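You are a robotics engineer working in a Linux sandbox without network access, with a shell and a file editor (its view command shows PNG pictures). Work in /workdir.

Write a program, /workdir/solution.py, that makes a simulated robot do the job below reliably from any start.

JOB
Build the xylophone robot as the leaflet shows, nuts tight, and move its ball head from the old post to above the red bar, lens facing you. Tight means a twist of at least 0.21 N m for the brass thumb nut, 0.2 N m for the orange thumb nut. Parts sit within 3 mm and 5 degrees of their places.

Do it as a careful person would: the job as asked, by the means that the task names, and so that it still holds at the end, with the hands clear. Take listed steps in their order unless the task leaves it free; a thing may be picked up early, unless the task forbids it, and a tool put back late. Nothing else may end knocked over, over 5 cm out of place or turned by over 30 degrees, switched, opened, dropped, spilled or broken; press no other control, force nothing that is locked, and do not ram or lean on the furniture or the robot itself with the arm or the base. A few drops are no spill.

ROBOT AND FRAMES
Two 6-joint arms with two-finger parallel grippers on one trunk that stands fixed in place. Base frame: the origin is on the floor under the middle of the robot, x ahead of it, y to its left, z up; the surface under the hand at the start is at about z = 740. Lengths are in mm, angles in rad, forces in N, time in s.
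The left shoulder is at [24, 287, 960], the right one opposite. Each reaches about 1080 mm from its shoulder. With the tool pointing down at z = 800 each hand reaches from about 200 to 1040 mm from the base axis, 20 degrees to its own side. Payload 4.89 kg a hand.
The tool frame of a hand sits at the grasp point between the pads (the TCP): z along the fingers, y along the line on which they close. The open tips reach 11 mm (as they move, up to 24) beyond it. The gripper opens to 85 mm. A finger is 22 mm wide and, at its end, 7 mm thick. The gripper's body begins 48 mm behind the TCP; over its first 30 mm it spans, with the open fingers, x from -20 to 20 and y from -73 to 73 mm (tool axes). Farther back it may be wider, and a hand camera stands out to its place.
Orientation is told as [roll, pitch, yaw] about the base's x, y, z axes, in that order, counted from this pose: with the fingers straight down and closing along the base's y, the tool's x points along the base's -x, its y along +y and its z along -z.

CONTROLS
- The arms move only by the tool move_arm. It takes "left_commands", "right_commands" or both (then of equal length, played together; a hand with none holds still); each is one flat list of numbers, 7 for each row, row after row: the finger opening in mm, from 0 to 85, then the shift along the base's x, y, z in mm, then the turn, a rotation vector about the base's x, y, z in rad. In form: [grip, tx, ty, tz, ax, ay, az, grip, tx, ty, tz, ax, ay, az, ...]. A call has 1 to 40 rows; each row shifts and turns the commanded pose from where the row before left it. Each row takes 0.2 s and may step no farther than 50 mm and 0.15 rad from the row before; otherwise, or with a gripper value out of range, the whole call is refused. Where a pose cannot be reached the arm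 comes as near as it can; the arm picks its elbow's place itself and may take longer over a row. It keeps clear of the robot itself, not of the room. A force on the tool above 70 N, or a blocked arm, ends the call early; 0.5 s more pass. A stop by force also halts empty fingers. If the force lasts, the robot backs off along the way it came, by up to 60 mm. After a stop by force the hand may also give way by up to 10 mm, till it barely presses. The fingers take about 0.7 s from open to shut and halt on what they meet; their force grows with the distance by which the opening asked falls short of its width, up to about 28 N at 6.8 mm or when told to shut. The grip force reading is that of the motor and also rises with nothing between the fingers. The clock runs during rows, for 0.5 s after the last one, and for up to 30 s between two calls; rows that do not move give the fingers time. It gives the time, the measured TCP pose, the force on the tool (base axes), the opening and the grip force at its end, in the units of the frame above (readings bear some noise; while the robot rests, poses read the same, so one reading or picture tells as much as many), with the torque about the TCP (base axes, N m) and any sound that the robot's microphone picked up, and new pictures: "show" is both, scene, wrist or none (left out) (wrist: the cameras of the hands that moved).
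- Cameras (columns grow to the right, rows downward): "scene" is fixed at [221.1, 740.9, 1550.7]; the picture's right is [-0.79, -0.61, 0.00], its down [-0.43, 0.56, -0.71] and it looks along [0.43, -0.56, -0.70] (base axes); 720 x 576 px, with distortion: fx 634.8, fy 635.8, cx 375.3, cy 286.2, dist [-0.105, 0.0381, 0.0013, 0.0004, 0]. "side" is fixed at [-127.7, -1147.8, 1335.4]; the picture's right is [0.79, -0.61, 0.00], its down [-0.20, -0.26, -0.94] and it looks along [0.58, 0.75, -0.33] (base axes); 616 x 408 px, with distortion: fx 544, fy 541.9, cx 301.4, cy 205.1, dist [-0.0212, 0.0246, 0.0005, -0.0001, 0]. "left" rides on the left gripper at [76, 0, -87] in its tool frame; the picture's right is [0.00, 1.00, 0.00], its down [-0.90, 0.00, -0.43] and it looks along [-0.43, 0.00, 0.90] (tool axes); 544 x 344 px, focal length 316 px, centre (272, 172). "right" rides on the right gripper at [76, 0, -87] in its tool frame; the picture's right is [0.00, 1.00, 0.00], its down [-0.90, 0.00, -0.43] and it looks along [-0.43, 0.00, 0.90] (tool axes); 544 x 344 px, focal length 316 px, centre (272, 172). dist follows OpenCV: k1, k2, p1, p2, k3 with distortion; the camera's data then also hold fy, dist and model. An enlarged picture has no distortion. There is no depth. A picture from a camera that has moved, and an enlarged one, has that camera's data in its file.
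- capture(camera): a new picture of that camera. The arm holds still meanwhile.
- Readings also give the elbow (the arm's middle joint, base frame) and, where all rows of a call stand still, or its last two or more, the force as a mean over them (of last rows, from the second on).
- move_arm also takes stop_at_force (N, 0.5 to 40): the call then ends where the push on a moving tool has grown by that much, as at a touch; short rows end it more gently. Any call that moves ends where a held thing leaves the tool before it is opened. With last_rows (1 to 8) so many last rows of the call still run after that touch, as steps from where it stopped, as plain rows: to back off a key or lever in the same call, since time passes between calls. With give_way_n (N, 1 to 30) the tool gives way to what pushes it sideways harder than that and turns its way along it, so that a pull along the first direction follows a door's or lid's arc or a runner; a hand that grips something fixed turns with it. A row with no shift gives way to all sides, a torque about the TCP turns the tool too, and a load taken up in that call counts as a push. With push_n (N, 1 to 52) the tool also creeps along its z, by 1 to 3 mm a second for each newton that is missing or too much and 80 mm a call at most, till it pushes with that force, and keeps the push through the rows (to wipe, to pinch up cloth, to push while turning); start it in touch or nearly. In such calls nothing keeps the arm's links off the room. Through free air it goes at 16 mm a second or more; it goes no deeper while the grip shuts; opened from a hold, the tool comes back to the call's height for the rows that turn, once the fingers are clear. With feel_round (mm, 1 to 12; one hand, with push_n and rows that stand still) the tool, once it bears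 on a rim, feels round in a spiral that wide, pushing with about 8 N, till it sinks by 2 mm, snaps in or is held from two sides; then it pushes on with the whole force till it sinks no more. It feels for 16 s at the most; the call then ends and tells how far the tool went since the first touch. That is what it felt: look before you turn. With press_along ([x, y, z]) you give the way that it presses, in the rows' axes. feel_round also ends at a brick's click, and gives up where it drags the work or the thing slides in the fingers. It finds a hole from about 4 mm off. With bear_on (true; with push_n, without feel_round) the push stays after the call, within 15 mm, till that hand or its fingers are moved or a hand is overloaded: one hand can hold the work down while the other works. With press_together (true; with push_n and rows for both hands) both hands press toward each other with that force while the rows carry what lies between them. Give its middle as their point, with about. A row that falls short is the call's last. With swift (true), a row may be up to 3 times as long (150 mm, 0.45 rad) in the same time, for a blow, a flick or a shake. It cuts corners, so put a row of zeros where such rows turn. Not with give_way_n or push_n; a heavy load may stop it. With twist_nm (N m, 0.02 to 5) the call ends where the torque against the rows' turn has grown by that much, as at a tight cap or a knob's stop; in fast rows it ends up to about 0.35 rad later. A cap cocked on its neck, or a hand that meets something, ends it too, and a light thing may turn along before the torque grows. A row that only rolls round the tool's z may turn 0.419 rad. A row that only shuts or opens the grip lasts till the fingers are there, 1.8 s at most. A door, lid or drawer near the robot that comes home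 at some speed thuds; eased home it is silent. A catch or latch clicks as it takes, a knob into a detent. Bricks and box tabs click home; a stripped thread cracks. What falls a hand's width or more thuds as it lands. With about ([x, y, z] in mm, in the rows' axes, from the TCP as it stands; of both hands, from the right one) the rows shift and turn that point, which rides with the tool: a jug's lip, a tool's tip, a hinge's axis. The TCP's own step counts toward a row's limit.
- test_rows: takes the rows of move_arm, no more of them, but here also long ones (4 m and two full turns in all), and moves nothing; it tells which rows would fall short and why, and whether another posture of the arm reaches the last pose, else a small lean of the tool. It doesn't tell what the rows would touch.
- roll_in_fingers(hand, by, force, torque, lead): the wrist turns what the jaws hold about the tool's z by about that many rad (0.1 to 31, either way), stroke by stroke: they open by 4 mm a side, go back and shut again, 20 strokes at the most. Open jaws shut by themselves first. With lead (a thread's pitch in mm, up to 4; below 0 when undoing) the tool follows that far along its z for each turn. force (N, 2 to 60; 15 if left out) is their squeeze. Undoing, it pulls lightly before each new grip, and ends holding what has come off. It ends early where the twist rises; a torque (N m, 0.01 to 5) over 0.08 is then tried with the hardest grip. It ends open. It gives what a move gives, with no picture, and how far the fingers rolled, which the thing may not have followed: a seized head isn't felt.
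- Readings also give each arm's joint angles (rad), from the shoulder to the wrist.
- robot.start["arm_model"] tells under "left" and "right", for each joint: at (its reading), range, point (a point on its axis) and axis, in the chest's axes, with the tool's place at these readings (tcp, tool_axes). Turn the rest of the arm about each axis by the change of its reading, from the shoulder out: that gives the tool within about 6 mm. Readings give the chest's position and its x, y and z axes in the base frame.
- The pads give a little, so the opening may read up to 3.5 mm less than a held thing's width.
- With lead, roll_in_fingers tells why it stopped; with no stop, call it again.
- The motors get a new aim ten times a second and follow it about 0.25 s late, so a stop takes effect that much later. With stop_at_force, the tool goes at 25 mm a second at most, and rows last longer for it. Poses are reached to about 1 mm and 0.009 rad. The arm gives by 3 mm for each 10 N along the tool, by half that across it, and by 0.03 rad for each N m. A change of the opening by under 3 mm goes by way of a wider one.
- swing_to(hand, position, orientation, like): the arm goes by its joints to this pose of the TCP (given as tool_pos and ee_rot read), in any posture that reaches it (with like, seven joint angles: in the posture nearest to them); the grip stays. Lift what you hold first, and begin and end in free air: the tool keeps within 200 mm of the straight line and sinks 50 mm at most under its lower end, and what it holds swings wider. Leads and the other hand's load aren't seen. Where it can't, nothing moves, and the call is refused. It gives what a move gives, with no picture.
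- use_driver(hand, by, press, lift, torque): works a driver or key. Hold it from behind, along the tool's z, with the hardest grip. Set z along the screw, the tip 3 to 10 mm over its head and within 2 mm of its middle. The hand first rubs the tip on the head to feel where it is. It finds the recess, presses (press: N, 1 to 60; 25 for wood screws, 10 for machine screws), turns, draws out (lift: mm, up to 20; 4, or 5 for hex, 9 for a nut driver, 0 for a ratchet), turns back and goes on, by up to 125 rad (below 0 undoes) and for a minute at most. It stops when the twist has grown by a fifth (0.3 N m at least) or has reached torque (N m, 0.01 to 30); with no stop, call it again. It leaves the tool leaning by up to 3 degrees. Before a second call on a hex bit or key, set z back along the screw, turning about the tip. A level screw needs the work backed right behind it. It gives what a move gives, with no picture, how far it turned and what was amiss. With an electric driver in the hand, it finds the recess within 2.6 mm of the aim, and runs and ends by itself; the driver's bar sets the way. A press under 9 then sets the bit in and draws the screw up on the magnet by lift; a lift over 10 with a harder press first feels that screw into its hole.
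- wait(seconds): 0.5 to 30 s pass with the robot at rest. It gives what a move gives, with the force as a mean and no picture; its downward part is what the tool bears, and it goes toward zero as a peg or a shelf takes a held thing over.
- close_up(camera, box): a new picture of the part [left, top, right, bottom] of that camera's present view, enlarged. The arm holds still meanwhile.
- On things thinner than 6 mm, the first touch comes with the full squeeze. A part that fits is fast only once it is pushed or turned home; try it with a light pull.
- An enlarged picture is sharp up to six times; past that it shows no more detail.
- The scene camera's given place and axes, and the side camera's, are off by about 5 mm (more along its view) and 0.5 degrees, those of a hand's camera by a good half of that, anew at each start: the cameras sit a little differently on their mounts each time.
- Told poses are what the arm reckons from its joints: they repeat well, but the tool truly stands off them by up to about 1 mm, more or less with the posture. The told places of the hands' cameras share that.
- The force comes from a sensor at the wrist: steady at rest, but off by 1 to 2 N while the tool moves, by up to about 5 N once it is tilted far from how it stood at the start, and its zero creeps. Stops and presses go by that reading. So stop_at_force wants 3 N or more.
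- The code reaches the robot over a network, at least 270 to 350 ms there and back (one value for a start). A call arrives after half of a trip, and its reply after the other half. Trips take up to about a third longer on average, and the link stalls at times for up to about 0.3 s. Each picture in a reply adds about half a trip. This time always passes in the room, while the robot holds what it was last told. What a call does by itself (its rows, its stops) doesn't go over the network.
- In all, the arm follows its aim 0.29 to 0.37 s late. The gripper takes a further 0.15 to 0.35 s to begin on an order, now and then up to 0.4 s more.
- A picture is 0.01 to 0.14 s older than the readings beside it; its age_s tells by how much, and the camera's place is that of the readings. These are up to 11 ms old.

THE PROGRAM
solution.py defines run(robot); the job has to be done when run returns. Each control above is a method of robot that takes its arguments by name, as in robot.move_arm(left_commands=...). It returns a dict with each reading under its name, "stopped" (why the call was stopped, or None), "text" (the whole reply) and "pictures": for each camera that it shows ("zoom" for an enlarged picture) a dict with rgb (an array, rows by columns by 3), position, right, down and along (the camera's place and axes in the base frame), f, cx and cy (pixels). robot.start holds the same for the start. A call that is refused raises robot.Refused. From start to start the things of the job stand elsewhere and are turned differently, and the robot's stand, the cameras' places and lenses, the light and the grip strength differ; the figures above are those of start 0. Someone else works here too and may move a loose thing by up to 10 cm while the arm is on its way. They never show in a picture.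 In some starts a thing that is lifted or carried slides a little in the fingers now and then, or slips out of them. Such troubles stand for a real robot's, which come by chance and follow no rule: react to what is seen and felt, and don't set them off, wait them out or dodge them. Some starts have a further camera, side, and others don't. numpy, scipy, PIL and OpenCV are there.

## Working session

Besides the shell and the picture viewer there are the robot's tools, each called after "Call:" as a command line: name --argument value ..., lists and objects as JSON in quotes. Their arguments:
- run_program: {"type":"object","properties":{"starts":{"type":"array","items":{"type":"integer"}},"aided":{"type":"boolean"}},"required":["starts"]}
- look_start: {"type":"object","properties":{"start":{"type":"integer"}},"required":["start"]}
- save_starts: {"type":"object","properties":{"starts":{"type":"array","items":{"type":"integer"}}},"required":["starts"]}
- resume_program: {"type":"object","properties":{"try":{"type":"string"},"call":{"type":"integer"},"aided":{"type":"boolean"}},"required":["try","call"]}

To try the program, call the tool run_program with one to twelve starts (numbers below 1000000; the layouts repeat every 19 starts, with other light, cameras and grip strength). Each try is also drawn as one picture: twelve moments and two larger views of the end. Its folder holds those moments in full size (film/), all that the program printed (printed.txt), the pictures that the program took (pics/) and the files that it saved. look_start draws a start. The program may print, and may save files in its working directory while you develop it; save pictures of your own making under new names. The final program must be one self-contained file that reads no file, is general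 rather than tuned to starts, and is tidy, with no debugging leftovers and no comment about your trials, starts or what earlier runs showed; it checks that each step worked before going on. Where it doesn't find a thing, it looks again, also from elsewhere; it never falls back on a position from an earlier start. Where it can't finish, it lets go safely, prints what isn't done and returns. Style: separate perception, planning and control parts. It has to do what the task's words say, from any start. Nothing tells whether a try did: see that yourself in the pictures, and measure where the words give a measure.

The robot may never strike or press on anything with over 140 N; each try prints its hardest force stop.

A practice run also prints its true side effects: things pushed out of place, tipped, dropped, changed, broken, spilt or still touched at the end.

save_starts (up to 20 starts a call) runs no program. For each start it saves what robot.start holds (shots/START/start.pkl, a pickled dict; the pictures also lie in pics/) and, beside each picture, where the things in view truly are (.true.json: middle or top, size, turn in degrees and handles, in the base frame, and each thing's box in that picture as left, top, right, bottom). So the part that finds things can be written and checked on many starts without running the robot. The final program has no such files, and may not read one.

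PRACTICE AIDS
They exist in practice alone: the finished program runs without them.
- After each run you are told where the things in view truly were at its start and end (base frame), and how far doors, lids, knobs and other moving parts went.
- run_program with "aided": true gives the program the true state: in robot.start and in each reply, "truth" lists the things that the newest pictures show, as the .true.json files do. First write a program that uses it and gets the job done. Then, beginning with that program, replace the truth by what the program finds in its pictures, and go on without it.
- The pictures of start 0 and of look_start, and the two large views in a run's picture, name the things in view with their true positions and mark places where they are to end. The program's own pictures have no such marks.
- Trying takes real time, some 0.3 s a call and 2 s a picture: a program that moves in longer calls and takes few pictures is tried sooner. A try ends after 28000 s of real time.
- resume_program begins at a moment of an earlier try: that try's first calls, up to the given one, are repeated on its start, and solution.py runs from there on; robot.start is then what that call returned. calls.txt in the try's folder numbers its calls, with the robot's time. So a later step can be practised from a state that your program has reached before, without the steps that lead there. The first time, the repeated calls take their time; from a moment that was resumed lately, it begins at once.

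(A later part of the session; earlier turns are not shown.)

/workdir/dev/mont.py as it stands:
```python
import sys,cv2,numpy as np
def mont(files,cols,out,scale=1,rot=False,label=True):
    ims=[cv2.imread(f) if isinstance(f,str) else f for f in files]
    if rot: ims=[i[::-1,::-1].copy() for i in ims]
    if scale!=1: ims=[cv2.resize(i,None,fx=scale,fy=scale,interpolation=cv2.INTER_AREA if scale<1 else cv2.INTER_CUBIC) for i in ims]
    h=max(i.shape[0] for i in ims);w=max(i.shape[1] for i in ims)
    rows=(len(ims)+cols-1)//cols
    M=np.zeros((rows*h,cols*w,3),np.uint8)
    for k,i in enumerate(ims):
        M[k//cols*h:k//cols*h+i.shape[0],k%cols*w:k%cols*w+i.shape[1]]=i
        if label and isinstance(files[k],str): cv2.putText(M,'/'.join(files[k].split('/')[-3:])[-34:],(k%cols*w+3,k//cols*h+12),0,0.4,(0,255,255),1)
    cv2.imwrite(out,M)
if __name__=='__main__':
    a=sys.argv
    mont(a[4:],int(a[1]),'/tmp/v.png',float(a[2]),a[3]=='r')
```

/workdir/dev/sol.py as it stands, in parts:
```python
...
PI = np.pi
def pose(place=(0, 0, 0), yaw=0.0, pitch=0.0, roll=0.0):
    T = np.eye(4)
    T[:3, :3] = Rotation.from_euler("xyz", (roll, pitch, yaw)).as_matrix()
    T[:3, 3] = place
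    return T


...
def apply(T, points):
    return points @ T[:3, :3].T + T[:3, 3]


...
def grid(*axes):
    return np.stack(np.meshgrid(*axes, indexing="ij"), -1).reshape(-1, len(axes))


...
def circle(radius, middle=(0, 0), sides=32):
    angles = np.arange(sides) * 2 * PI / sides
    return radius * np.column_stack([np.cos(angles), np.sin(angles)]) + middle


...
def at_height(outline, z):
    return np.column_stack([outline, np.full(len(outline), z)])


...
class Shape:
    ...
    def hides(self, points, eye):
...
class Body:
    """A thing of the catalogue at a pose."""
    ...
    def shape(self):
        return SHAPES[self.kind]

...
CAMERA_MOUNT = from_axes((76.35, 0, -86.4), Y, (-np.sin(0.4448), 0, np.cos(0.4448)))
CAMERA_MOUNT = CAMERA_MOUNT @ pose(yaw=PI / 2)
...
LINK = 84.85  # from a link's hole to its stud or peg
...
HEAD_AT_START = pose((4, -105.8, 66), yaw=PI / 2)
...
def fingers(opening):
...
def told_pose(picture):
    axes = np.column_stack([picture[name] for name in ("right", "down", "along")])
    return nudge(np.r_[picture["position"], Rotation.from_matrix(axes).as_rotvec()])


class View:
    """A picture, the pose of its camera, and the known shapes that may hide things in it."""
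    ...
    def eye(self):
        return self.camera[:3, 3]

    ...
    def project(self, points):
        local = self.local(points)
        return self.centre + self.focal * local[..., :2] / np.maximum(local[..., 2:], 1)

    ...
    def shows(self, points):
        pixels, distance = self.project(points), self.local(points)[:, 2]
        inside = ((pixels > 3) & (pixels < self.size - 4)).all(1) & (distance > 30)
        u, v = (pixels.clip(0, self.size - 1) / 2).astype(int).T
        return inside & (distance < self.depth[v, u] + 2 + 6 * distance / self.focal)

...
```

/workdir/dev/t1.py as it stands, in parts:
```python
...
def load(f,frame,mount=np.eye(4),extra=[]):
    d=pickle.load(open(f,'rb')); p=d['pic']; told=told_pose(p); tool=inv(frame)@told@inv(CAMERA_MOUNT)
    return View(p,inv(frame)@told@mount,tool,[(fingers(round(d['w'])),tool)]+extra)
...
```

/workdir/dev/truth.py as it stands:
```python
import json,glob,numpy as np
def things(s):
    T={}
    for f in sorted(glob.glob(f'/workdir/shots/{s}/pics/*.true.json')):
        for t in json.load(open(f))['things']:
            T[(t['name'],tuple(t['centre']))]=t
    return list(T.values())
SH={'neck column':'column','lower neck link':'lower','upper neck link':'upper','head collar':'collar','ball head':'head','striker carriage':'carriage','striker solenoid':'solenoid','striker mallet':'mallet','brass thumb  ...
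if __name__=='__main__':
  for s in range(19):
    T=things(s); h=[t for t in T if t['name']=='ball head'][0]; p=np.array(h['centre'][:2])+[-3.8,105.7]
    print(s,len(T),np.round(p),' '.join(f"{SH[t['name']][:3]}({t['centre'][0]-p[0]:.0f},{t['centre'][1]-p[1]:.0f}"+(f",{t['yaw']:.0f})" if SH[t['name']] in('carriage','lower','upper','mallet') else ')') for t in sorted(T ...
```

Call:
run_program --starts '[3,4,5,6,9,11,14,15,17]'

```text
start 3: the program ran to its end; ended at 85 s after 41 calls; force stops 0; side effects: none; picture: runs/013_start3/film.png
truly, at the start (base frame, mm): neck column middle [943.0, -437.0, 767.0], turned 147.0 degrees; lower neck link middle [399.0, -143.0, 758.0], turned -57.0 degrees; upper neck link middle [669.0, -522.0, 758.0], turned -83.0 degrees; head collar middle [815.0, -183.0, 746.0], turned 88.0 degrees; ball head middle [740.0, -221.0, 832.0], turned 180.0 degrees; striker carriage middle [601.0, 410.0, 755.0], turned 136.0 degrees; striker solenoid middle [812.0, -46.0, 760.0], turned -76.0 degrees; striker mallet middle [576.0, 191.0, 757.0], turned -99.0 degrees; striker carriage middle [686.0, 436.0, 755.0], turned -160.0 degrees; striker solenoid middle [839.0, 401.0, 760.0], turned 141.0 degrees; striker mallet middle [586.0, 252.0, 757.0], turned -99.0 degrees; striker carriage middle [872.0, 265.0, 755.0], turned 129.0 degrees; striker solenoid middle [724.0, 263.0, 760.0], turned -105.0 degrees; striker mallet middle [597.0, 313.0, 757.0], turned -99.0 degrees; brass thumb nut middle [578.0, -530.0, 747.0], turned 37.0 degrees; orange thumb nut middle [846.0, -336.0, 747.0], turned -77.0 degrees
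truly, at the end (base frame, mm): neck column middle [943.0, -437.0, 767.0], turned 147.0 degrees; lower neck link middle [399.0, -143.0, 758.0], turned -57.0 degrees; upper neck link middle [669.0, -522.0, 758.0], turned -83.0 degrees; head collar middle [815.0, -183.0, 746.0], turned 88.0 degrees; ball head middle [740.0, -221.0, 832.0], turned 180.0 degrees; striker carriage middle [601.0, 410.0, 755.0], turned 136.0 degrees; striker solenoid middle [812.0, -46.0, 760.0], turned -76.0 degrees; striker mallet middle [576.0, 191.0, 757.0], turned -99.0 degrees; striker carriage middle [686.0, 436.0, 755.0], turned -160.0 degrees; striker solenoid middle [839.0, 401.0, 760.0], turned 141.0 degrees; striker mallet middle [586.0, 252.0, 757.0], turned -99.0 degrees; striker carriage middle [872.0, 265.0, 755.0], turned 129.0 degrees; striker solenoid middle [724.0, 263.0, 760.0], turned -105.0 degrees; striker mallet middle [597.0, 313.0, 757.0], turned -99.0 degrees; brass thumb nut middle [578.0, -530.0, 747.0], turned 37.0 degrees; orange thumb nut middle [846.0, -336.0, 747.0], turned -77.0 degrees
left [ 736.3 -115.2  740.3] 0.0007 [0.  0.2 6.9] [-0.0029 -0.0002  0.0021] 0.89
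right [ 735.2 -116.6  739.7] 0.0008 [-0.8 -0.  -3.9] [ 0.0054 -0.0021 -0.0009] 0.87

start 4: the program ran to its end; ended at 82 s after 41 calls; force stops 0; side effects: none; picture: runs/013_start4/film.png
truly, at the start (base frame, mm): neck column middle [784.0, -261.0, 767.0], turned 136.0 degrees; lower neck link middle [728.0, -381.0, 758.0], turned 0.0 degrees; upper neck link middle [759.0, -324.0, 758.0], turned -175.0 degrees; head collar middle [902.0, -396.0, 746.0], turned -12.0 degrees; ball head middle [790.0, -171.0, 832.0], turned 180.0 degrees; striker carriage middle [846.0, 224.0, 755.0], turned -174.0 degrees; striker solenoid middle [838.0, 153.0, 760.0], turned 87.0 degrees; striker mallet middle [580.0, 235.0, 757.0], turned -78.0 degrees; striker carriage middle [855.0, 347.0, 755.0], turned -88.0 degrees; striker solenoid middle [591.0, 433.0, 760.0], turned -129.0 degrees; striker mallet middle [568.0, 296.0, 757.0], turned -78.0 degrees; striker carriage middle [753.0, 385.0, 755.0], turned -174.0 degrees; striker solenoid middle [701.0, 434.0, 760.0], turned 40.0 degrees; striker mallet middle [555.0, 357.0, 757.0], turned -78.0 degrees; brass thumb nut middle [1001.0, -371.0, 747.0], turned 163.0 degrees; orange thumb nut middle [497.0, -245.0, 747.0], turned 77.0 degrees
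truly, at the end (base frame, mm): neck column middle [784.0, -261.0, 767.0], turned 136.0 degrees; lower neck link middle [728.0, -381.0, 758.0], turned 0.0 degrees; upper neck link middle [759.0, -324.0, 758.0], turned -175.0 degrees; head collar middle [902.0, -396.0, 746.0], turned -12.0 degrees; ball head middle [790.0, -171.0, 832.0], turned 180.0 degrees; striker carriage middle [846.0, 224.0, 755.0], turned -174.0 degrees; striker solenoid middle [838.0, 153.0, 760.0], turned 87.0 degrees; striker mallet middle [580.0, 235.0, 757.0], turned -78.0 degrees; striker carriage middle [855.0, 347.0, 755.0], turned -88.0 degrees; striker solenoid middle [591.0, 433.0, 760.0], turned -129.0 degrees; striker mallet middle [568.0, 296.0, 757.0], turned -78.0 degrees; striker carriage middle [753.0, 385.0, 755.0], turned -174.0 degrees; striker solenoid middle [701.0, 434.0, 760.0], turned 40.0 degrees; striker mallet middle [555.0, 357.0, 757.0], turned -78.0 degrees; brass thumb nut middle [1001.0, -371.0, 747.0], turned 163.0 degrees; orange thumb nut middle [497.0, -245.0, 747.0], turned 77.0 degrees
left [785.2 -67.8 741. ] -0.0015 [-1.2  0.7  3.6] [0.0025 0.0033 0.0011] 0.82
right [786.  -66.4 738.7] -0.0016 [ 3.1 -0.6 -6.4] [-0.0004 -0.0016 -0.0054] 0.87

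start 5: the program ran to its end; ended at 82 s after 41 calls; force stops 0; side effects: none; picture: runs/013_start5/film.png
truly, at the start (base frame, mm): neck column middle [844.0, 43.0, 767.0], turned -79.0 degrees; lower neck link middle [767.0, -231.0, 758.0], turned -38.0 degrees; upper neck link middle [780.0, -375.0, 758.0], turned -132.0 degrees; head collar middle [674.0, -321.0, 746.0], turned -109.0 degrees; ball head middle [790.0, -121.0, 832.0], turned 180.0 degrees; striker carriage middle [921.0, 318.0, 755.0], turned 85.0 degrees; striker solenoid middle [506.0, 58.0, 760.0], turned -30.0 degrees; striker mallet middle [611.0, 301.0, 757.0], turned -97.0 degrees; striker carriage middle [909.0, 408.0, 755.0], turned -96.0 degrees; striker solenoid middle [590.0, 223.0, 760.0], turned -14.0 degrees; striker mallet middle [619.0, 363.0, 757.0], turned -97.0 degrees; striker carriage middle [756.0, 533.0, 755.0], turned -21.0 degrees; striker solenoid middle [763.0, 288.0, 760.0], turned -151.0 degrees; striker mallet middle [626.0, 424.0, 757.0], turned -97.0 degrees; brass thumb nut middle [855.0, -158.0, 747.0], turned 106.0 degrees; orange thumb nut middle [621.0, -354.0, 747.0], turned 164.0 degrees
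truly, at the end (base frame, mm): neck column middle [844.0, 43.0, 767.0], turned -79.0 degrees; lower neck link middle [767.0, -231.0, 758.0], turned -38.0 degrees; upper neck link middle [780.0, -375.0, 758.0], turned -132.0 degrees; head collar middle [674.0, -321.0, 746.0], turned -109.0 degrees; ball head middle [790.0, -121.0, 832.0], turned 180.0 degrees; striker carriage middle [921.0, 318.0, 755.0], turned 85.0 degrees; striker solenoid middle [506.0, 58.0, 760.0], turned -30.0 degrees; striker mallet middle [611.0, 301.0, 757.0], turned -97.0 degrees; striker carriage middle [909.0, 408.0, 755.0], turned -96.0 degrees; striker solenoid middle [590.0, 223.0, 760.0], turned -14.0 degrees; striker mallet middle [619.0, 363.0, 757.0], turned -97.0 degrees; striker carriage middle [756.0, 533.0, 755.0], turned -21.0 degrees; striker solenoid middle [763.0, 288.0, 760.0], turned -151.0 degrees; striker mallet middle [626.0, 424.0, 757.0], turned -97.0 degrees; brass thumb nut middle [855.0, -158.0, 747.0], turned 106.0 degrees; orange thumb nut middle [621.0, -354.0, 747.0], turned 164.0 degrees
left [784.7 -16.6 739.4] -0.0036 [ 0.1 -1.5  1.5] [-0.0039  0.0027  0.0015] 0.85
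right [785.9 -15.2 739.7] 0.002 [-2.5  2.   2.9] [-0.0018  0.0022 -0.0015] 0.86

start 6: the program ran to its end; ended at 82 s after 41 calls; force stops 0; side effects: none; picture: runs/013_start6/film.png
truly, at the start (base frame, mm): neck column middle [841.0, 46.0, 767.0], turned 29.0 degrees; lower neck link middle [867.0, -192.0, 758.0], turned -175.0 degrees; upper neck link middle [549.0, -254.0, 758.0], turned 99.0 degrees; head collar middle [946.0, -381.0, 746.0], turned -169.0 degrees; ball head middle [790.0, -71.0, 832.0], turned 180.0 degrees; striker carriage middle [466.0, 207.0, 755.0], turned -70.0 degrees; striker solenoid middle [556.0, 274.0, 760.0], turned 23.0 degrees; striker mallet middle [656.0, 343.0, 757.0], turned -92.0 degrees; striker carriage middle [764.0, 388.0, 755.0], turned -9.0 degrees; striker solenoid middle [947.0, 447.0, 760.0], turned 167.0 degrees; striker mallet middle [658.0, 405.0, 757.0], turned -92.0 degrees; striker carriage middle [471.0, 410.0, 755.0], turned 95.0 degrees; striker solenoid middle [460.0, 334.0, 760.0], turned -151.0 degrees; striker mallet middle [661.0, 467.0, 757.0], turned -92.0 degrees; brass thumb nut middle [666.0, -157.0, 747.0], turned 167.0 degrees; orange thumb nut middle [731.0, -365.0, 747.0], turned -112.0 degrees
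truly, at the end (base frame, mm): neck column middle [841.0, 46.0, 767.0], turned 29.0 degrees; lower neck link middle [867.0, -192.0, 758.0], turned -175.0 degrees; upper neck link middle [549.0, -254.0, 758.0], turned 99.0 degrees; head collar middle [946.0, -381.0, 746.0], turned -169.0 degrees; ball head middle [790.0, -71.0, 832.0], turned 180.0 degrees; striker carriage middle [466.0, 207.0, 755.0], turned -70.0 degrees; striker solenoid middle [556.0, 274.0, 760.0], turned 23.0 degrees; striker mallet middle [656.0, 343.0, 757.0], turned -92.0 degrees; striker carriage middle [764.0, 388.0, 755.0], turned -9.0 degrees; striker solenoid middle [947.0, 447.0, 760.0], turned 167.0 degrees; striker mallet middle [658.0, 405.0, 757.0], turned -92.0 degrees; striker carriage middle [471.0, 410.0, 755.0], turned 95.0 degrees; striker solenoid middle [460.0, 334.0, 760.0], turned -151.0 degrees; striker mallet middle [661.0, 467.0, 757.0], turned -92.0 degrees; brass thumb nut middle [666.0, -157.0, 747.0], turned 167.0 degrees; orange thumb nut middle [731.0, -365.0, 747.0], turned -112.0 degrees
left [785.6  33.7 739. ] 0.0001 [0.5 0.3 0.5] [0.0017 0.0043 0.0001] 0.82
right [787.   33.5 740.7] 0.0025 [-0.  -0.8  0.8] [ 0.0004  0.0033 -0.0057] 0.85

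start 9: the program ran to its end; ended at 87 s after 41 calls; force stops 0; side effects: none; picture: runs/013_start9/film.png
truly, at the start (base frame, mm): neck column middle [627.0, -405.0, 767.0], turned -9.0 degrees; lower neck link middle [808.0, -296.0, 758.0], turned 79.0 degrees; upper neck link middle [705.0, -331.0, 758.0], turned -89.0 degrees; head collar middle [868.0, -183.0, 746.0], turned -36.0 degrees; ball head middle [790.0, -171.0, 832.0], turned 180.0 degrees; striker carriage middle [812.0, 271.0, 755.0], turned 9.0 degrees; striker solenoid middle [869.0, 46.0, 760.0], turned 115.0 degrees; striker mallet middle [637.0, 278.0, 757.0], turned -109.0 degrees; striker carriage middle [1014.0, 371.0, 755.0], turned 108.0 degrees; striker solenoid middle [779.0, 396.0, 760.0], turned 79.0 degrees; striker mallet middle [658.0, 336.0, 757.0], turned -109.0 degrees; striker carriage middle [494.0, 143.0, 755.0], turned -129.0 degrees; striker solenoid middle [775.0, 359.0, 760.0], turned -99.0 degrees; striker mallet middle [678.0, 395.0, 757.0], turned -109.0 degrees; brass thumb nut middle [848.0, -392.0, 747.0], turned -33.0 degrees; orange thumb nut middle [871.0, -314.0, 747.0], turned -31.0 degrees
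truly, at the end (base frame, mm): neck column middle [627.0, -405.0, 767.0], turned -9.0 degrees; lower neck link middle [808.0, -296.0, 758.0], turned 79.0 degrees; upper neck link middle [705.0, -331.0, 758.0], turned -89.0 degrees; head collar middle [868.0, -183.0, 746.0], turned -36.0 degrees; ball head middle [790.0, -171.0, 832.0], turned 180.0 degrees; striker carriage middle [812.0, 271.0, 755.0], turned 9.0 degrees; striker solenoid middle [869.0, 46.0, 760.0], turned 115.0 degrees; striker mallet middle [637.0, 278.0, 757.0], turned -109.0 degrees; striker carriage middle [1014.0, 371.0, 755.0], turned 108.0 degrees; striker solenoid middle [779.0, 396.0, 760.0], turned 79.0 degrees; striker mallet middle [658.0, 336.0, 757.0], turned -109.0 degrees; striker carriage middle [494.0, 143.0, 755.0], turned -129.0 degrees; striker solenoid middle [775.0, 359.0, 760.0], turned -99.0 degrees; striker mallet middle [678.0, 395.0, 757.0], turned -109.0 degrees; brass thumb nut middle [848.0, -392.0, 747.0], turned -33.0 degrees; orange thumb nut middle [871.0, -314.0, 747.0], turned -31.0 degrees
left [786.2 -66.3 740.2] 0.0017 [-3.2 -1.6  3. ] [ 0.0054 -0.0038 -0.0026] 0.76
right [785.2 -65.7 739.6] 0.0033 [ 0.  -0.9  1.7] [0.0037 0.0027 0.0004] 0.88

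start 11: the program ran to its end; ended at 80 s after 41 calls; force stops 0; side effects: none; picture: runs/013_start11/film.png
truly, at the start (base frame, mm): neck column middle [815.0, -142.0, 767.0], turned 77.0 degrees; lower neck link middle [801.0, -562.0, 758.0], turned -54.0 degrees; upper neck link middle [709.0, -423.0, 758.0], turned -48.0 degrees; head collar middle [839.0, -277.0, 746.0], turned -168.0 degrees; ball head middle [740.0, -221.0, 832.0], turned 180.0 degrees; striker carriage middle [791.0, 425.0, 755.0], turned -150.0 degrees; striker solenoid middle [805.0, 94.0, 760.0], turned -178.0 degrees; striker mallet middle [654.0, 217.0, 757.0], turned -91.0 degrees; striker carriage middle [784.0, 181.0, 755.0], turned 0.0 degrees; striker solenoid middle [725.0, 397.0, 760.0], turned 20.0 degrees; striker mallet middle [655.0, 279.0, 757.0], turned -91.0 degrees; striker carriage middle [584.0, 417.0, 755.0], turned 168.0 degrees; striker solenoid middle [523.0, 286.0, 760.0], turned 101.0 degrees; striker mallet middle [656.0, 341.0, 757.0], turned -91.0 degrees; brass thumb nut middle [738.0, -312.0, 747.0], turned 109.0 degrees; orange thumb nut middle [617.0, -555.0, 747.0], turned 59.0 degrees
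truly, at the end (base frame, mm): neck column middle [815.0, -142.0, 767.0], turned 77.0 degrees; lower neck link middle [801.0, -562.0, 758.0], turned -54.0 degrees; upper neck link middle [709.0, -423.0, 758.0], turned -48.0 degrees; head collar middle [839.0, -277.0, 746.0], turned -168.0 degrees; ball head middle [740.0, -221.0, 832.0], turned 180.0 degrees; striker carriage middle [791.0, 425.0, 755.0], turned -150.0 degrees; striker solenoid middle [805.0, 94.0, 760.0], turned -178.0 degrees; striker mallet middle [654.0, 217.0, 757.0], turned -91.0 degrees; striker carriage middle [784.0, 181.0, 755.0], turned 0.0 degrees; striker solenoid middle [725.0, 397.0, 760.0], turned 20.0 degrees; striker mallet middle [655.0, 279.0, 757.0], turned -91.0 degrees; striker carriage middle [584.0, 417.0, 755.0], turned 168.0 degrees; striker solenoid middle [523.0, 286.0, 760.0], turned 101.0 degrees; striker mallet middle [656.0, 341.0, 757.0], turned -91.0 degrees; brass thumb nut middle [738.0, -312.0, 747.0], turned 109.0 degrees; orange thumb nut middle [617.0, -555.0, 747.0], turned 59.0 degrees
left [ 735.  -117.   739.1] -0.0035 [-1.5 -3.4  6.4] [ 0.0012 -0.0035  0.0021] 0.88
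right [ 734.8 -116.6  740.6] 0.0005 [-0.4  3.4 -1.1] [ 0.0068  0.0044 -0.0019] 0.83

start 14: the program ran to its end; ended at 83 s after 41 calls; force stops 0; side effects: none; picture: runs/013_start14/film.png
truly, at the start (base frame, mm): neck column middle [666.0, -235.0, 767.0], turned 163.0 degrees; lower neck link middle [543.0, -200.0, 758.0], turned 5.0 degrees; upper neck link middle [862.0, -363.0, 758.0], turned 94.0 degrees; head collar middle [791.0, -92.0, 746.0], turned 111.0 degrees; ball head middle [740.0, -121.0, 832.0], turned 180.0 degrees; striker carriage middle [796.0, 21.0, 755.0], turned -168.0 degrees; striker solenoid middle [769.0, 461.0, 760.0], turned 107.0 degrees; striker mallet middle [633.0, 298.0, 757.0], turned -79.0 degrees; striker carriage middle [611.0, 501.0, 755.0], turned -82.0 degrees; striker solenoid middle [463.0, 294.0, 760.0], turned -104.0 degrees; striker mallet middle [622.0, 359.0, 757.0], turned -79.0 degrees; striker carriage middle [750.0, 324.0, 755.0], turned 167.0 degrees; striker solenoid middle [798.0, 292.0, 760.0], turned 26.0 degrees; striker mallet middle [610.0, 419.0, 757.0], turned -79.0 degrees; brass thumb nut middle [724.0, -172.0, 747.0], turned 4.0 degrees; orange thumb nut middle [449.0, -26.0, 747.0], turned -129.0 degrees
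truly, at the end (base frame, mm): neck column middle [666.0, -235.0, 767.0], turned 163.0 degrees; lower neck link middle [543.0, -200.0, 758.0], turned 5.0 degrees; upper neck link middle [862.0, -363.0, 758.0], turned 94.0 degrees; head collar middle [791.0, -92.0, 746.0], turned 111.0 degrees; ball head middle [740.0, -121.0, 832.0], turned 180.0 degrees; striker carriage middle [796.0, 21.0, 755.0], turned -168.0 degrees; striker solenoid middle [769.0, 461.0, 760.0], turned 107.0 degrees; striker mallet middle [633.0, 298.0, 757.0], turned -79.0 degrees; striker carriage middle [611.0, 501.0, 755.0], turned -82.0 degrees; striker solenoid middle [463.0, 294.0, 760.0], turned -104.0 degrees; striker mallet middle [622.0, 359.0, 757.0], turned -79.0 degrees; striker carriage middle [750.0, 324.0, 755.0], turned 167.0 degrees; striker solenoid middle [798.0, 292.0, 760.0], turned 26.0 degrees; striker mallet middle [610.0, 419.0, 757.0], turned -79.0 degrees; brass thumb nut middle [724.0, -172.0, 747.0], turned 4.0 degrees; orange thumb nut middle [449.0, -26.0, 747.0], turned -129.0 degrees
left [735.  -17.1 739.9] -0.0013 [ 4.1 -1.3 -1.1] [-0.0003 -0.0019  0.0075] 0.82
right [735.6 -15.2 740.7] 0.0051 [ 1.6  2.2 -1.7] [-0.0053  0.0062 -0.0037] 0.82

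start 15: the program ran to its end; ended at 83 s after 41 calls; force stops 0; side effects: none; picture: runs/013_start15/film.png
truly, at the start (base frame, mm): neck column middle [672.0, -250.0, 767.0], turned -29.0 degrees; lower neck link middle [459.0, 26.0, 758.0], turned 131.0 degrees; upper neck link middle [563.0, -48.0, 758.0], turned 98.0 degrees; head collar middle [667.0, -141.0, 746.0], turned 64.0 degrees; ball head middle [790.0, -21.0, 832.0], turned 180.0 degrees; striker carriage middle [493.0, 261.0, 755.0], turned 140.0 degrees; striker solenoid middle [516.0, 633.0, 760.0], turned -30.0 degrees; striker mallet middle [520.0, 365.0, 757.0], turned -95.0 degrees; striker carriage middle [703.0, 613.0, 755.0], turned 101.0 degrees; striker solenoid middle [829.0, 382.0, 760.0], turned -147.0 degrees; striker mallet middle [525.0, 427.0, 757.0], turned -95.0 degrees; striker carriage middle [906.0, 564.0, 755.0], turned -119.0 degrees; striker solenoid middle [682.0, 400.0, 760.0], turned 97.0 degrees; striker mallet middle [530.0, 489.0, 757.0], turned -95.0 degrees; brass thumb nut middle [811.0, -371.0, 747.0], turned -24.0 degrees; orange thumb nut middle [944.0, -255.0, 747.0], turned -72.0 degrees
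truly, at the end (base frame, mm): neck column middle [672.0, -250.0, 767.0], turned -29.0 degrees; lower neck link middle [459.0, 26.0, 758.0], turned 131.0 degrees; upper neck link middle [563.0, -48.0, 758.0], turned 98.0 degrees; head collar middle [667.0, -141.0, 746.0], turned 64.0 degrees; ball head middle [790.0, -21.0, 832.0], turned 180.0 degrees; striker carriage middle [493.0, 261.0, 755.0], turned 140.0 degrees; striker solenoid middle [516.0, 633.0, 760.0], turned -30.0 degrees; striker mallet middle [520.0, 365.0, 757.0], turned -95.0 degrees; striker carriage middle [703.0, 613.0, 755.0], turned 101.0 degrees; striker solenoid middle [829.0, 382.0, 760.0], turned -147.0 degrees; striker mallet middle [525.0, 427.0, 757.0], turned -95.0 degrees; striker carriage middle [906.0, 564.0, 755.0], turned -119.0 degrees; striker solenoid middle [682.0, 400.0, 760.0], turned 97.0 degrees; striker mallet middle [530.0, 489.0, 757.0], turned -95.0 degrees; brass thumb nut middle [811.0, -371.0, 747.0], turned -24.0 degrees; orange thumb nut middle [944.0, -255.0, 747.0], turned -72.0 degrees
left [785.   84.1 737.6] -0.0039 [-0.3  0.3 -5.1] [0.0022 0.0009 0.0035] 0.84
right [785.   84.6 739.1] 0.0015 [1.  3.2 2.5] [-0.0005 -0.0006  0.0016] 0.89

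start 17: the program ran to its end; ended at 82 s after 41 calls; force stops 0; side effects: none; picture: runs/013_start17/film.png
truly, at the start (base frame, mm): neck column middle [861.0, -312.0, 767.0], turned -8.0 degrees; lower neck link middle [754.0, -255.0, 758.0], turned 111.0 degrees; upper neck link middle [977.0, -252.0, 758.0], turned -12.0 degrees; head collar middle [856.0, -250.0, 746.0], turned 80.0 degrees; ball head middle [840.0, -121.0, 832.0], turned 180.0 degrees; striker carriage middle [897.0, 298.0, 755.0], turned -102.0 degrees; striker solenoid middle [972.0, 287.0, 760.0], turned 66.0 degrees; striker mallet middle [576.0, 283.0, 757.0], turned -104.0 degrees; striker carriage middle [752.0, 509.0, 755.0], turned -95.0 degrees; striker solenoid middle [775.0, 351.0, 760.0], turned -57.0 degrees; striker mallet middle [591.0, 344.0, 757.0], turned -104.0 degrees; striker carriage middle [1040.0, 362.0, 755.0], turned 159.0 degrees; striker solenoid middle [886.0, 180.0, 760.0], turned -83.0 degrees; striker mallet middle [606.0, 404.0, 757.0], turned -104.0 degrees; brass thumb nut middle [949.0, -386.0, 747.0], turned -83.0 degrees; orange thumb nut middle [857.0, -385.0, 747.0], turned -97.0 degrees
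truly, at the end (base frame, mm): neck column middle [861.0, -312.0, 767.0], turned -8.0 degrees; lower neck link middle [754.0, -255.0, 758.0], turned 111.0 degrees; upper neck link middle [977.0, -252.0, 758.0], turned -12.0 degrees; head collar middle [856.0, -250.0, 746.0], turned 80.0 degrees; ball head middle [840.0, -121.0, 832.0], turned 180.0 degrees; striker carriage middle [897.0, 298.0, 755.0], turned -102.0 degrees; striker solenoid middle [972.0, 287.0, 760.0], turned 66.0 degrees; striker mallet middle [576.0, 283.0, 757.0], turned -104.0 degrees; striker carriage middle [752.0, 509.0, 755.0], turned -95.0 degrees; striker solenoid middle [775.0, 351.0, 760.0], turned -57.0 degrees; striker mallet middle [591.0, 344.0, 757.0], turned -104.0 degrees; striker carriage middle [1040.0, 362.0, 755.0], turned 159.0 degrees; striker solenoid middle [886.0, 180.0, 760.0], turned -83.0 degrees; striker mallet middle [606.0, 404.0, 757.0], turned -104.0 degrees; brass thumb nut middle [949.0, -386.0, 747.0], turned -83.0 degrees; orange thumb nut middle [857.0, -385.0, 747.0], turned -97.0 degrees
left [835.7 -16.4 739.1] -0.0008 [-4.3 -2.2  4.5] [ 0.0012 -0.0015  0.002 ] 0.88
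right [836.4 -16.2 739.4] 0.0018 [-1.9  1.2 -2.5] [ 0.0055  0.     -0.0078] 0.88
```

```bash
cd /workdir; cat > dev/data.py <<'E'
import sys,pickle,glob,time; sys.path.insert(0,'/workdir/dev')
from t1 import *
from truth import things
KN={'neck column':'column','lower neck link':'lower link','upper neck link':'upper link','head collar':'collar','ball head':'head','striker carriage':'carriage','striker solenoid':'solenoid','striker mallet':'mallet','brass thumb nut':'brass nut','orange thumb nut':'orange nut'}
def true_bodies(s):
    T=things(s%19); h=[t for t in T if t['name']=='ball head'][0]; p=np.array(h['centre'][:2])+[-3.9,105.6]; B=[]
    for t in T:
        k=KN[t['name']]; c=np.r_[t['centre'][:2]-p,0]; y=np.radians(t['yaw'])
        if k=='head': continue
        B.append(Body(k,pose(c,y+PI/2) if k=='carriage' else pose(c,y)@pose((-LINK/2,0,0)) if 'link' in k else pose(c,y+PI/2)@pose((62.65,0,17)) if k=='mallet' else pose(c)))
    M=[b for b in B if b.kind=='mallet']; B.append(Body('rack',M[1].T@pose((-53.5,0,-17))))
    return B
def views(d,fixed,tags=('survey',)):
    data,cal,_=pickle.load(open(d+'/data.pkl','rb')); V=[]
    for x in data:
        if x['tag'] not in tags: continue
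        F,M=cal[x['side']=='right']; told=inv(F)@told_pose(x['pic']); tool=told@inv(CAMERA_MOUNT)
        V.append(View(x['pic'],told@M,tool,[(fingers(x['w']),tool)]+[(b.shape,b.T) for b in fixed]))
    return V
DIRS=[(int(d.split('start')[1]),d) for d in sorted(f[:-9] for f in glob.glob('/workdir/runs/*/data.pkl'))]
E
cat > /tmp/c.py <<'E'
import sys; sys.path.insert(0,'dev')
from data import *
import matplotlib
E
python3 /tmp/c.py 2>&1 | tail -1
cat > /tmp/c.py <<'E'
import sys; sys.path.insert(0,'dev')
from data import *
SW={'carriage':at_height(grid([-25,-15,-5],[-8,0,8]),31),'solenoid':at_height(circle(9.05,sides=12),24),'soltop':at_height(circle(6.3,sides=12),35),'mallet':at_height(grid([-90,-70,-50,-30,-10],[0]),3),'ball':at_height(circle(4,(-114.3,0),6),10.4),'column':at_height(circle(12,sides=12),55),'collar':at_height(circle(10,sides=12),12),'brass nut':at_height(circle(10,sides=12),15),'orange nut':at_height(circle(8,sides=12),15),'lower link':at_height(grid([15,35,55],[-8,0,8]),12),'upper link':at_height(grid([15,35,55],[-8,0,8]),12),'rack':at_height(grid([-40,40],[-75,-30,30,75]),16.4)}
D={k:[] for k in list(SW)+['table']}
for s,d in DIRS:
    B=true_bodies(s)
    for v in views(d,[Body('xylophone',np.eye(4)),Body('head',HEAD_AT_START)],('survey','cal')):
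        G=at_height(grid(np.arange(-450,40,12),np.arange(-580,700,12)),0); G=G[v.shows(G)]
        if len(G)<80: continue
        col=lambda P:v.smooth[tuple(v.project(P).round().astype(int).T[::-1])]
        tab=np.median(col(G),0)
        for c in col(G)[::150]: D['table'].append(np.r_[c,tab])
        for b in B:
            for k in {'solenoid':['solenoid','soltop'],'mallet':['mallet','ball']}.get(b.kind,[b.kind]):
                P=SW[k]; P=apply(b.T,P[~b.shape.hides(P,apply(inv(b.T),v.eye))]); P=P[v.shows(P)] if len(P) else P
                if len(P)>=4: D[k].append(np.r_[np.median(col(P),0),tab])
im=np.full((900,1500,3),255,np.uint8); rng=np.random.default_rng(1)
for i,(k,a) in enumerate(D.items()):
    a=np.log(np.array(a)+8); r=a[:,:3]-a[:,3:]; f=np.c_[r[:,0]-r[:,1],r[:,2]-r[:,1],r[:,1]]
    print(f'{k:11s}',len(f),'R-G',np.percentile(f[:,0],[2,10,50,90,98]).round(2),'B-G',np.percentile(f[:,1],[2,10,50,90,98]).round(2),'G',np.percentile(f[:,2],[2,10,50,90,98]).round(2))
E
python3 /tmp/c.py
```

```text
ModuleNotFoundError: No module named 'matplotlib'
carriage    115 R-G [0.07 0.12 0.14 0.16 0.2 ] B-G [-0.19 -0.19 -0.17 -0.12 -0.08] G [-0.08  0.03  0.19  0.46  0.63]
solenoid    152 R-G [0.1  0.23 0.44 0.66 0.73] B-G [-0.5  -0.41 -0.19 -0.05 -0.01] G [-1.68 -1.41 -1.06 -0.71 -0.56]
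soltop      163 R-G [0.07 0.1  0.15 0.18 0.2 ] B-G [-0.15 -0.13 -0.1  -0.06  0.01] G [-1.28 -1.09 -0.83 -0.56 -0.3 ]
mallet      110 R-G [0.18 0.23 0.26 0.29 0.31] B-G [-0.47 -0.43 -0.4  -0.33 -0.31] G [-0.06  0.04  0.37  0.55  0.65]
ball        81 R-G [0.01 0.03 0.09 0.13 0.14] B-G [0.06 0.11 0.22 0.33 0.35] G [-0.79 -0.71 -0.6  -0.46 -0.16]
column      60 R-G [0.09 0.12 0.14 0.18 0.19] B-G [-0.17 -0.16 -0.14 -0.09 -0.04] G [0.04 0.13 0.25 0.61 0.75]
collar      53 R-G [0.06 0.1  0.14 0.18 0.21] B-G [-0.16 -0.13 -0.1  -0.06 -0.03] G [-1.04 -0.93 -0.69 -0.43 -0.32]
brass nut   44 R-G [0.23 0.36 0.4  0.43 0.45] B-G [-1.42 -1.4  -1.24 -1.07 -0.79] G [-0.2  -0.16 -0.02  0.31  0.4 ]
orange nut  31 R-G [0.38 0.41 0.54 0.63 0.66] B-G [-1.08 -1.   -0.86 -0.62 -0.55] G [-0.11  0.02  0.13  0.29  0.38]
lower link  46 R-G [0.11 0.12 0.14 0.18 0.22] B-G [-0.16 -0.16 -0.13 -0.06 -0.02] G [0.11 0.15 0.32 0.61 0.74]
upper link  39 R-G [-0.55 -0.53 -0.47 -0.36 -0.3 ] B-G [-0.07 -0.07 -0.05 -0.04 -0.03] G [-0.15 -0.11  0.04  0.25  0.37]
rack        40 R-G [0.12 0.13 0.16 0.17 0.18] B-G [-0.15 -0.13 -0.11 -0.09 -0.06] G [-1.21 -1.03 -0.7  -0.4  -0.31]
table       707 R-G [-0.08 -0.03  0.01  0.14  0.2 ] B-G [-0.15 -0.08  0.    0.02  0.09] G [-1.02 -0.48  0.01  0.22  0.4 ]
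```

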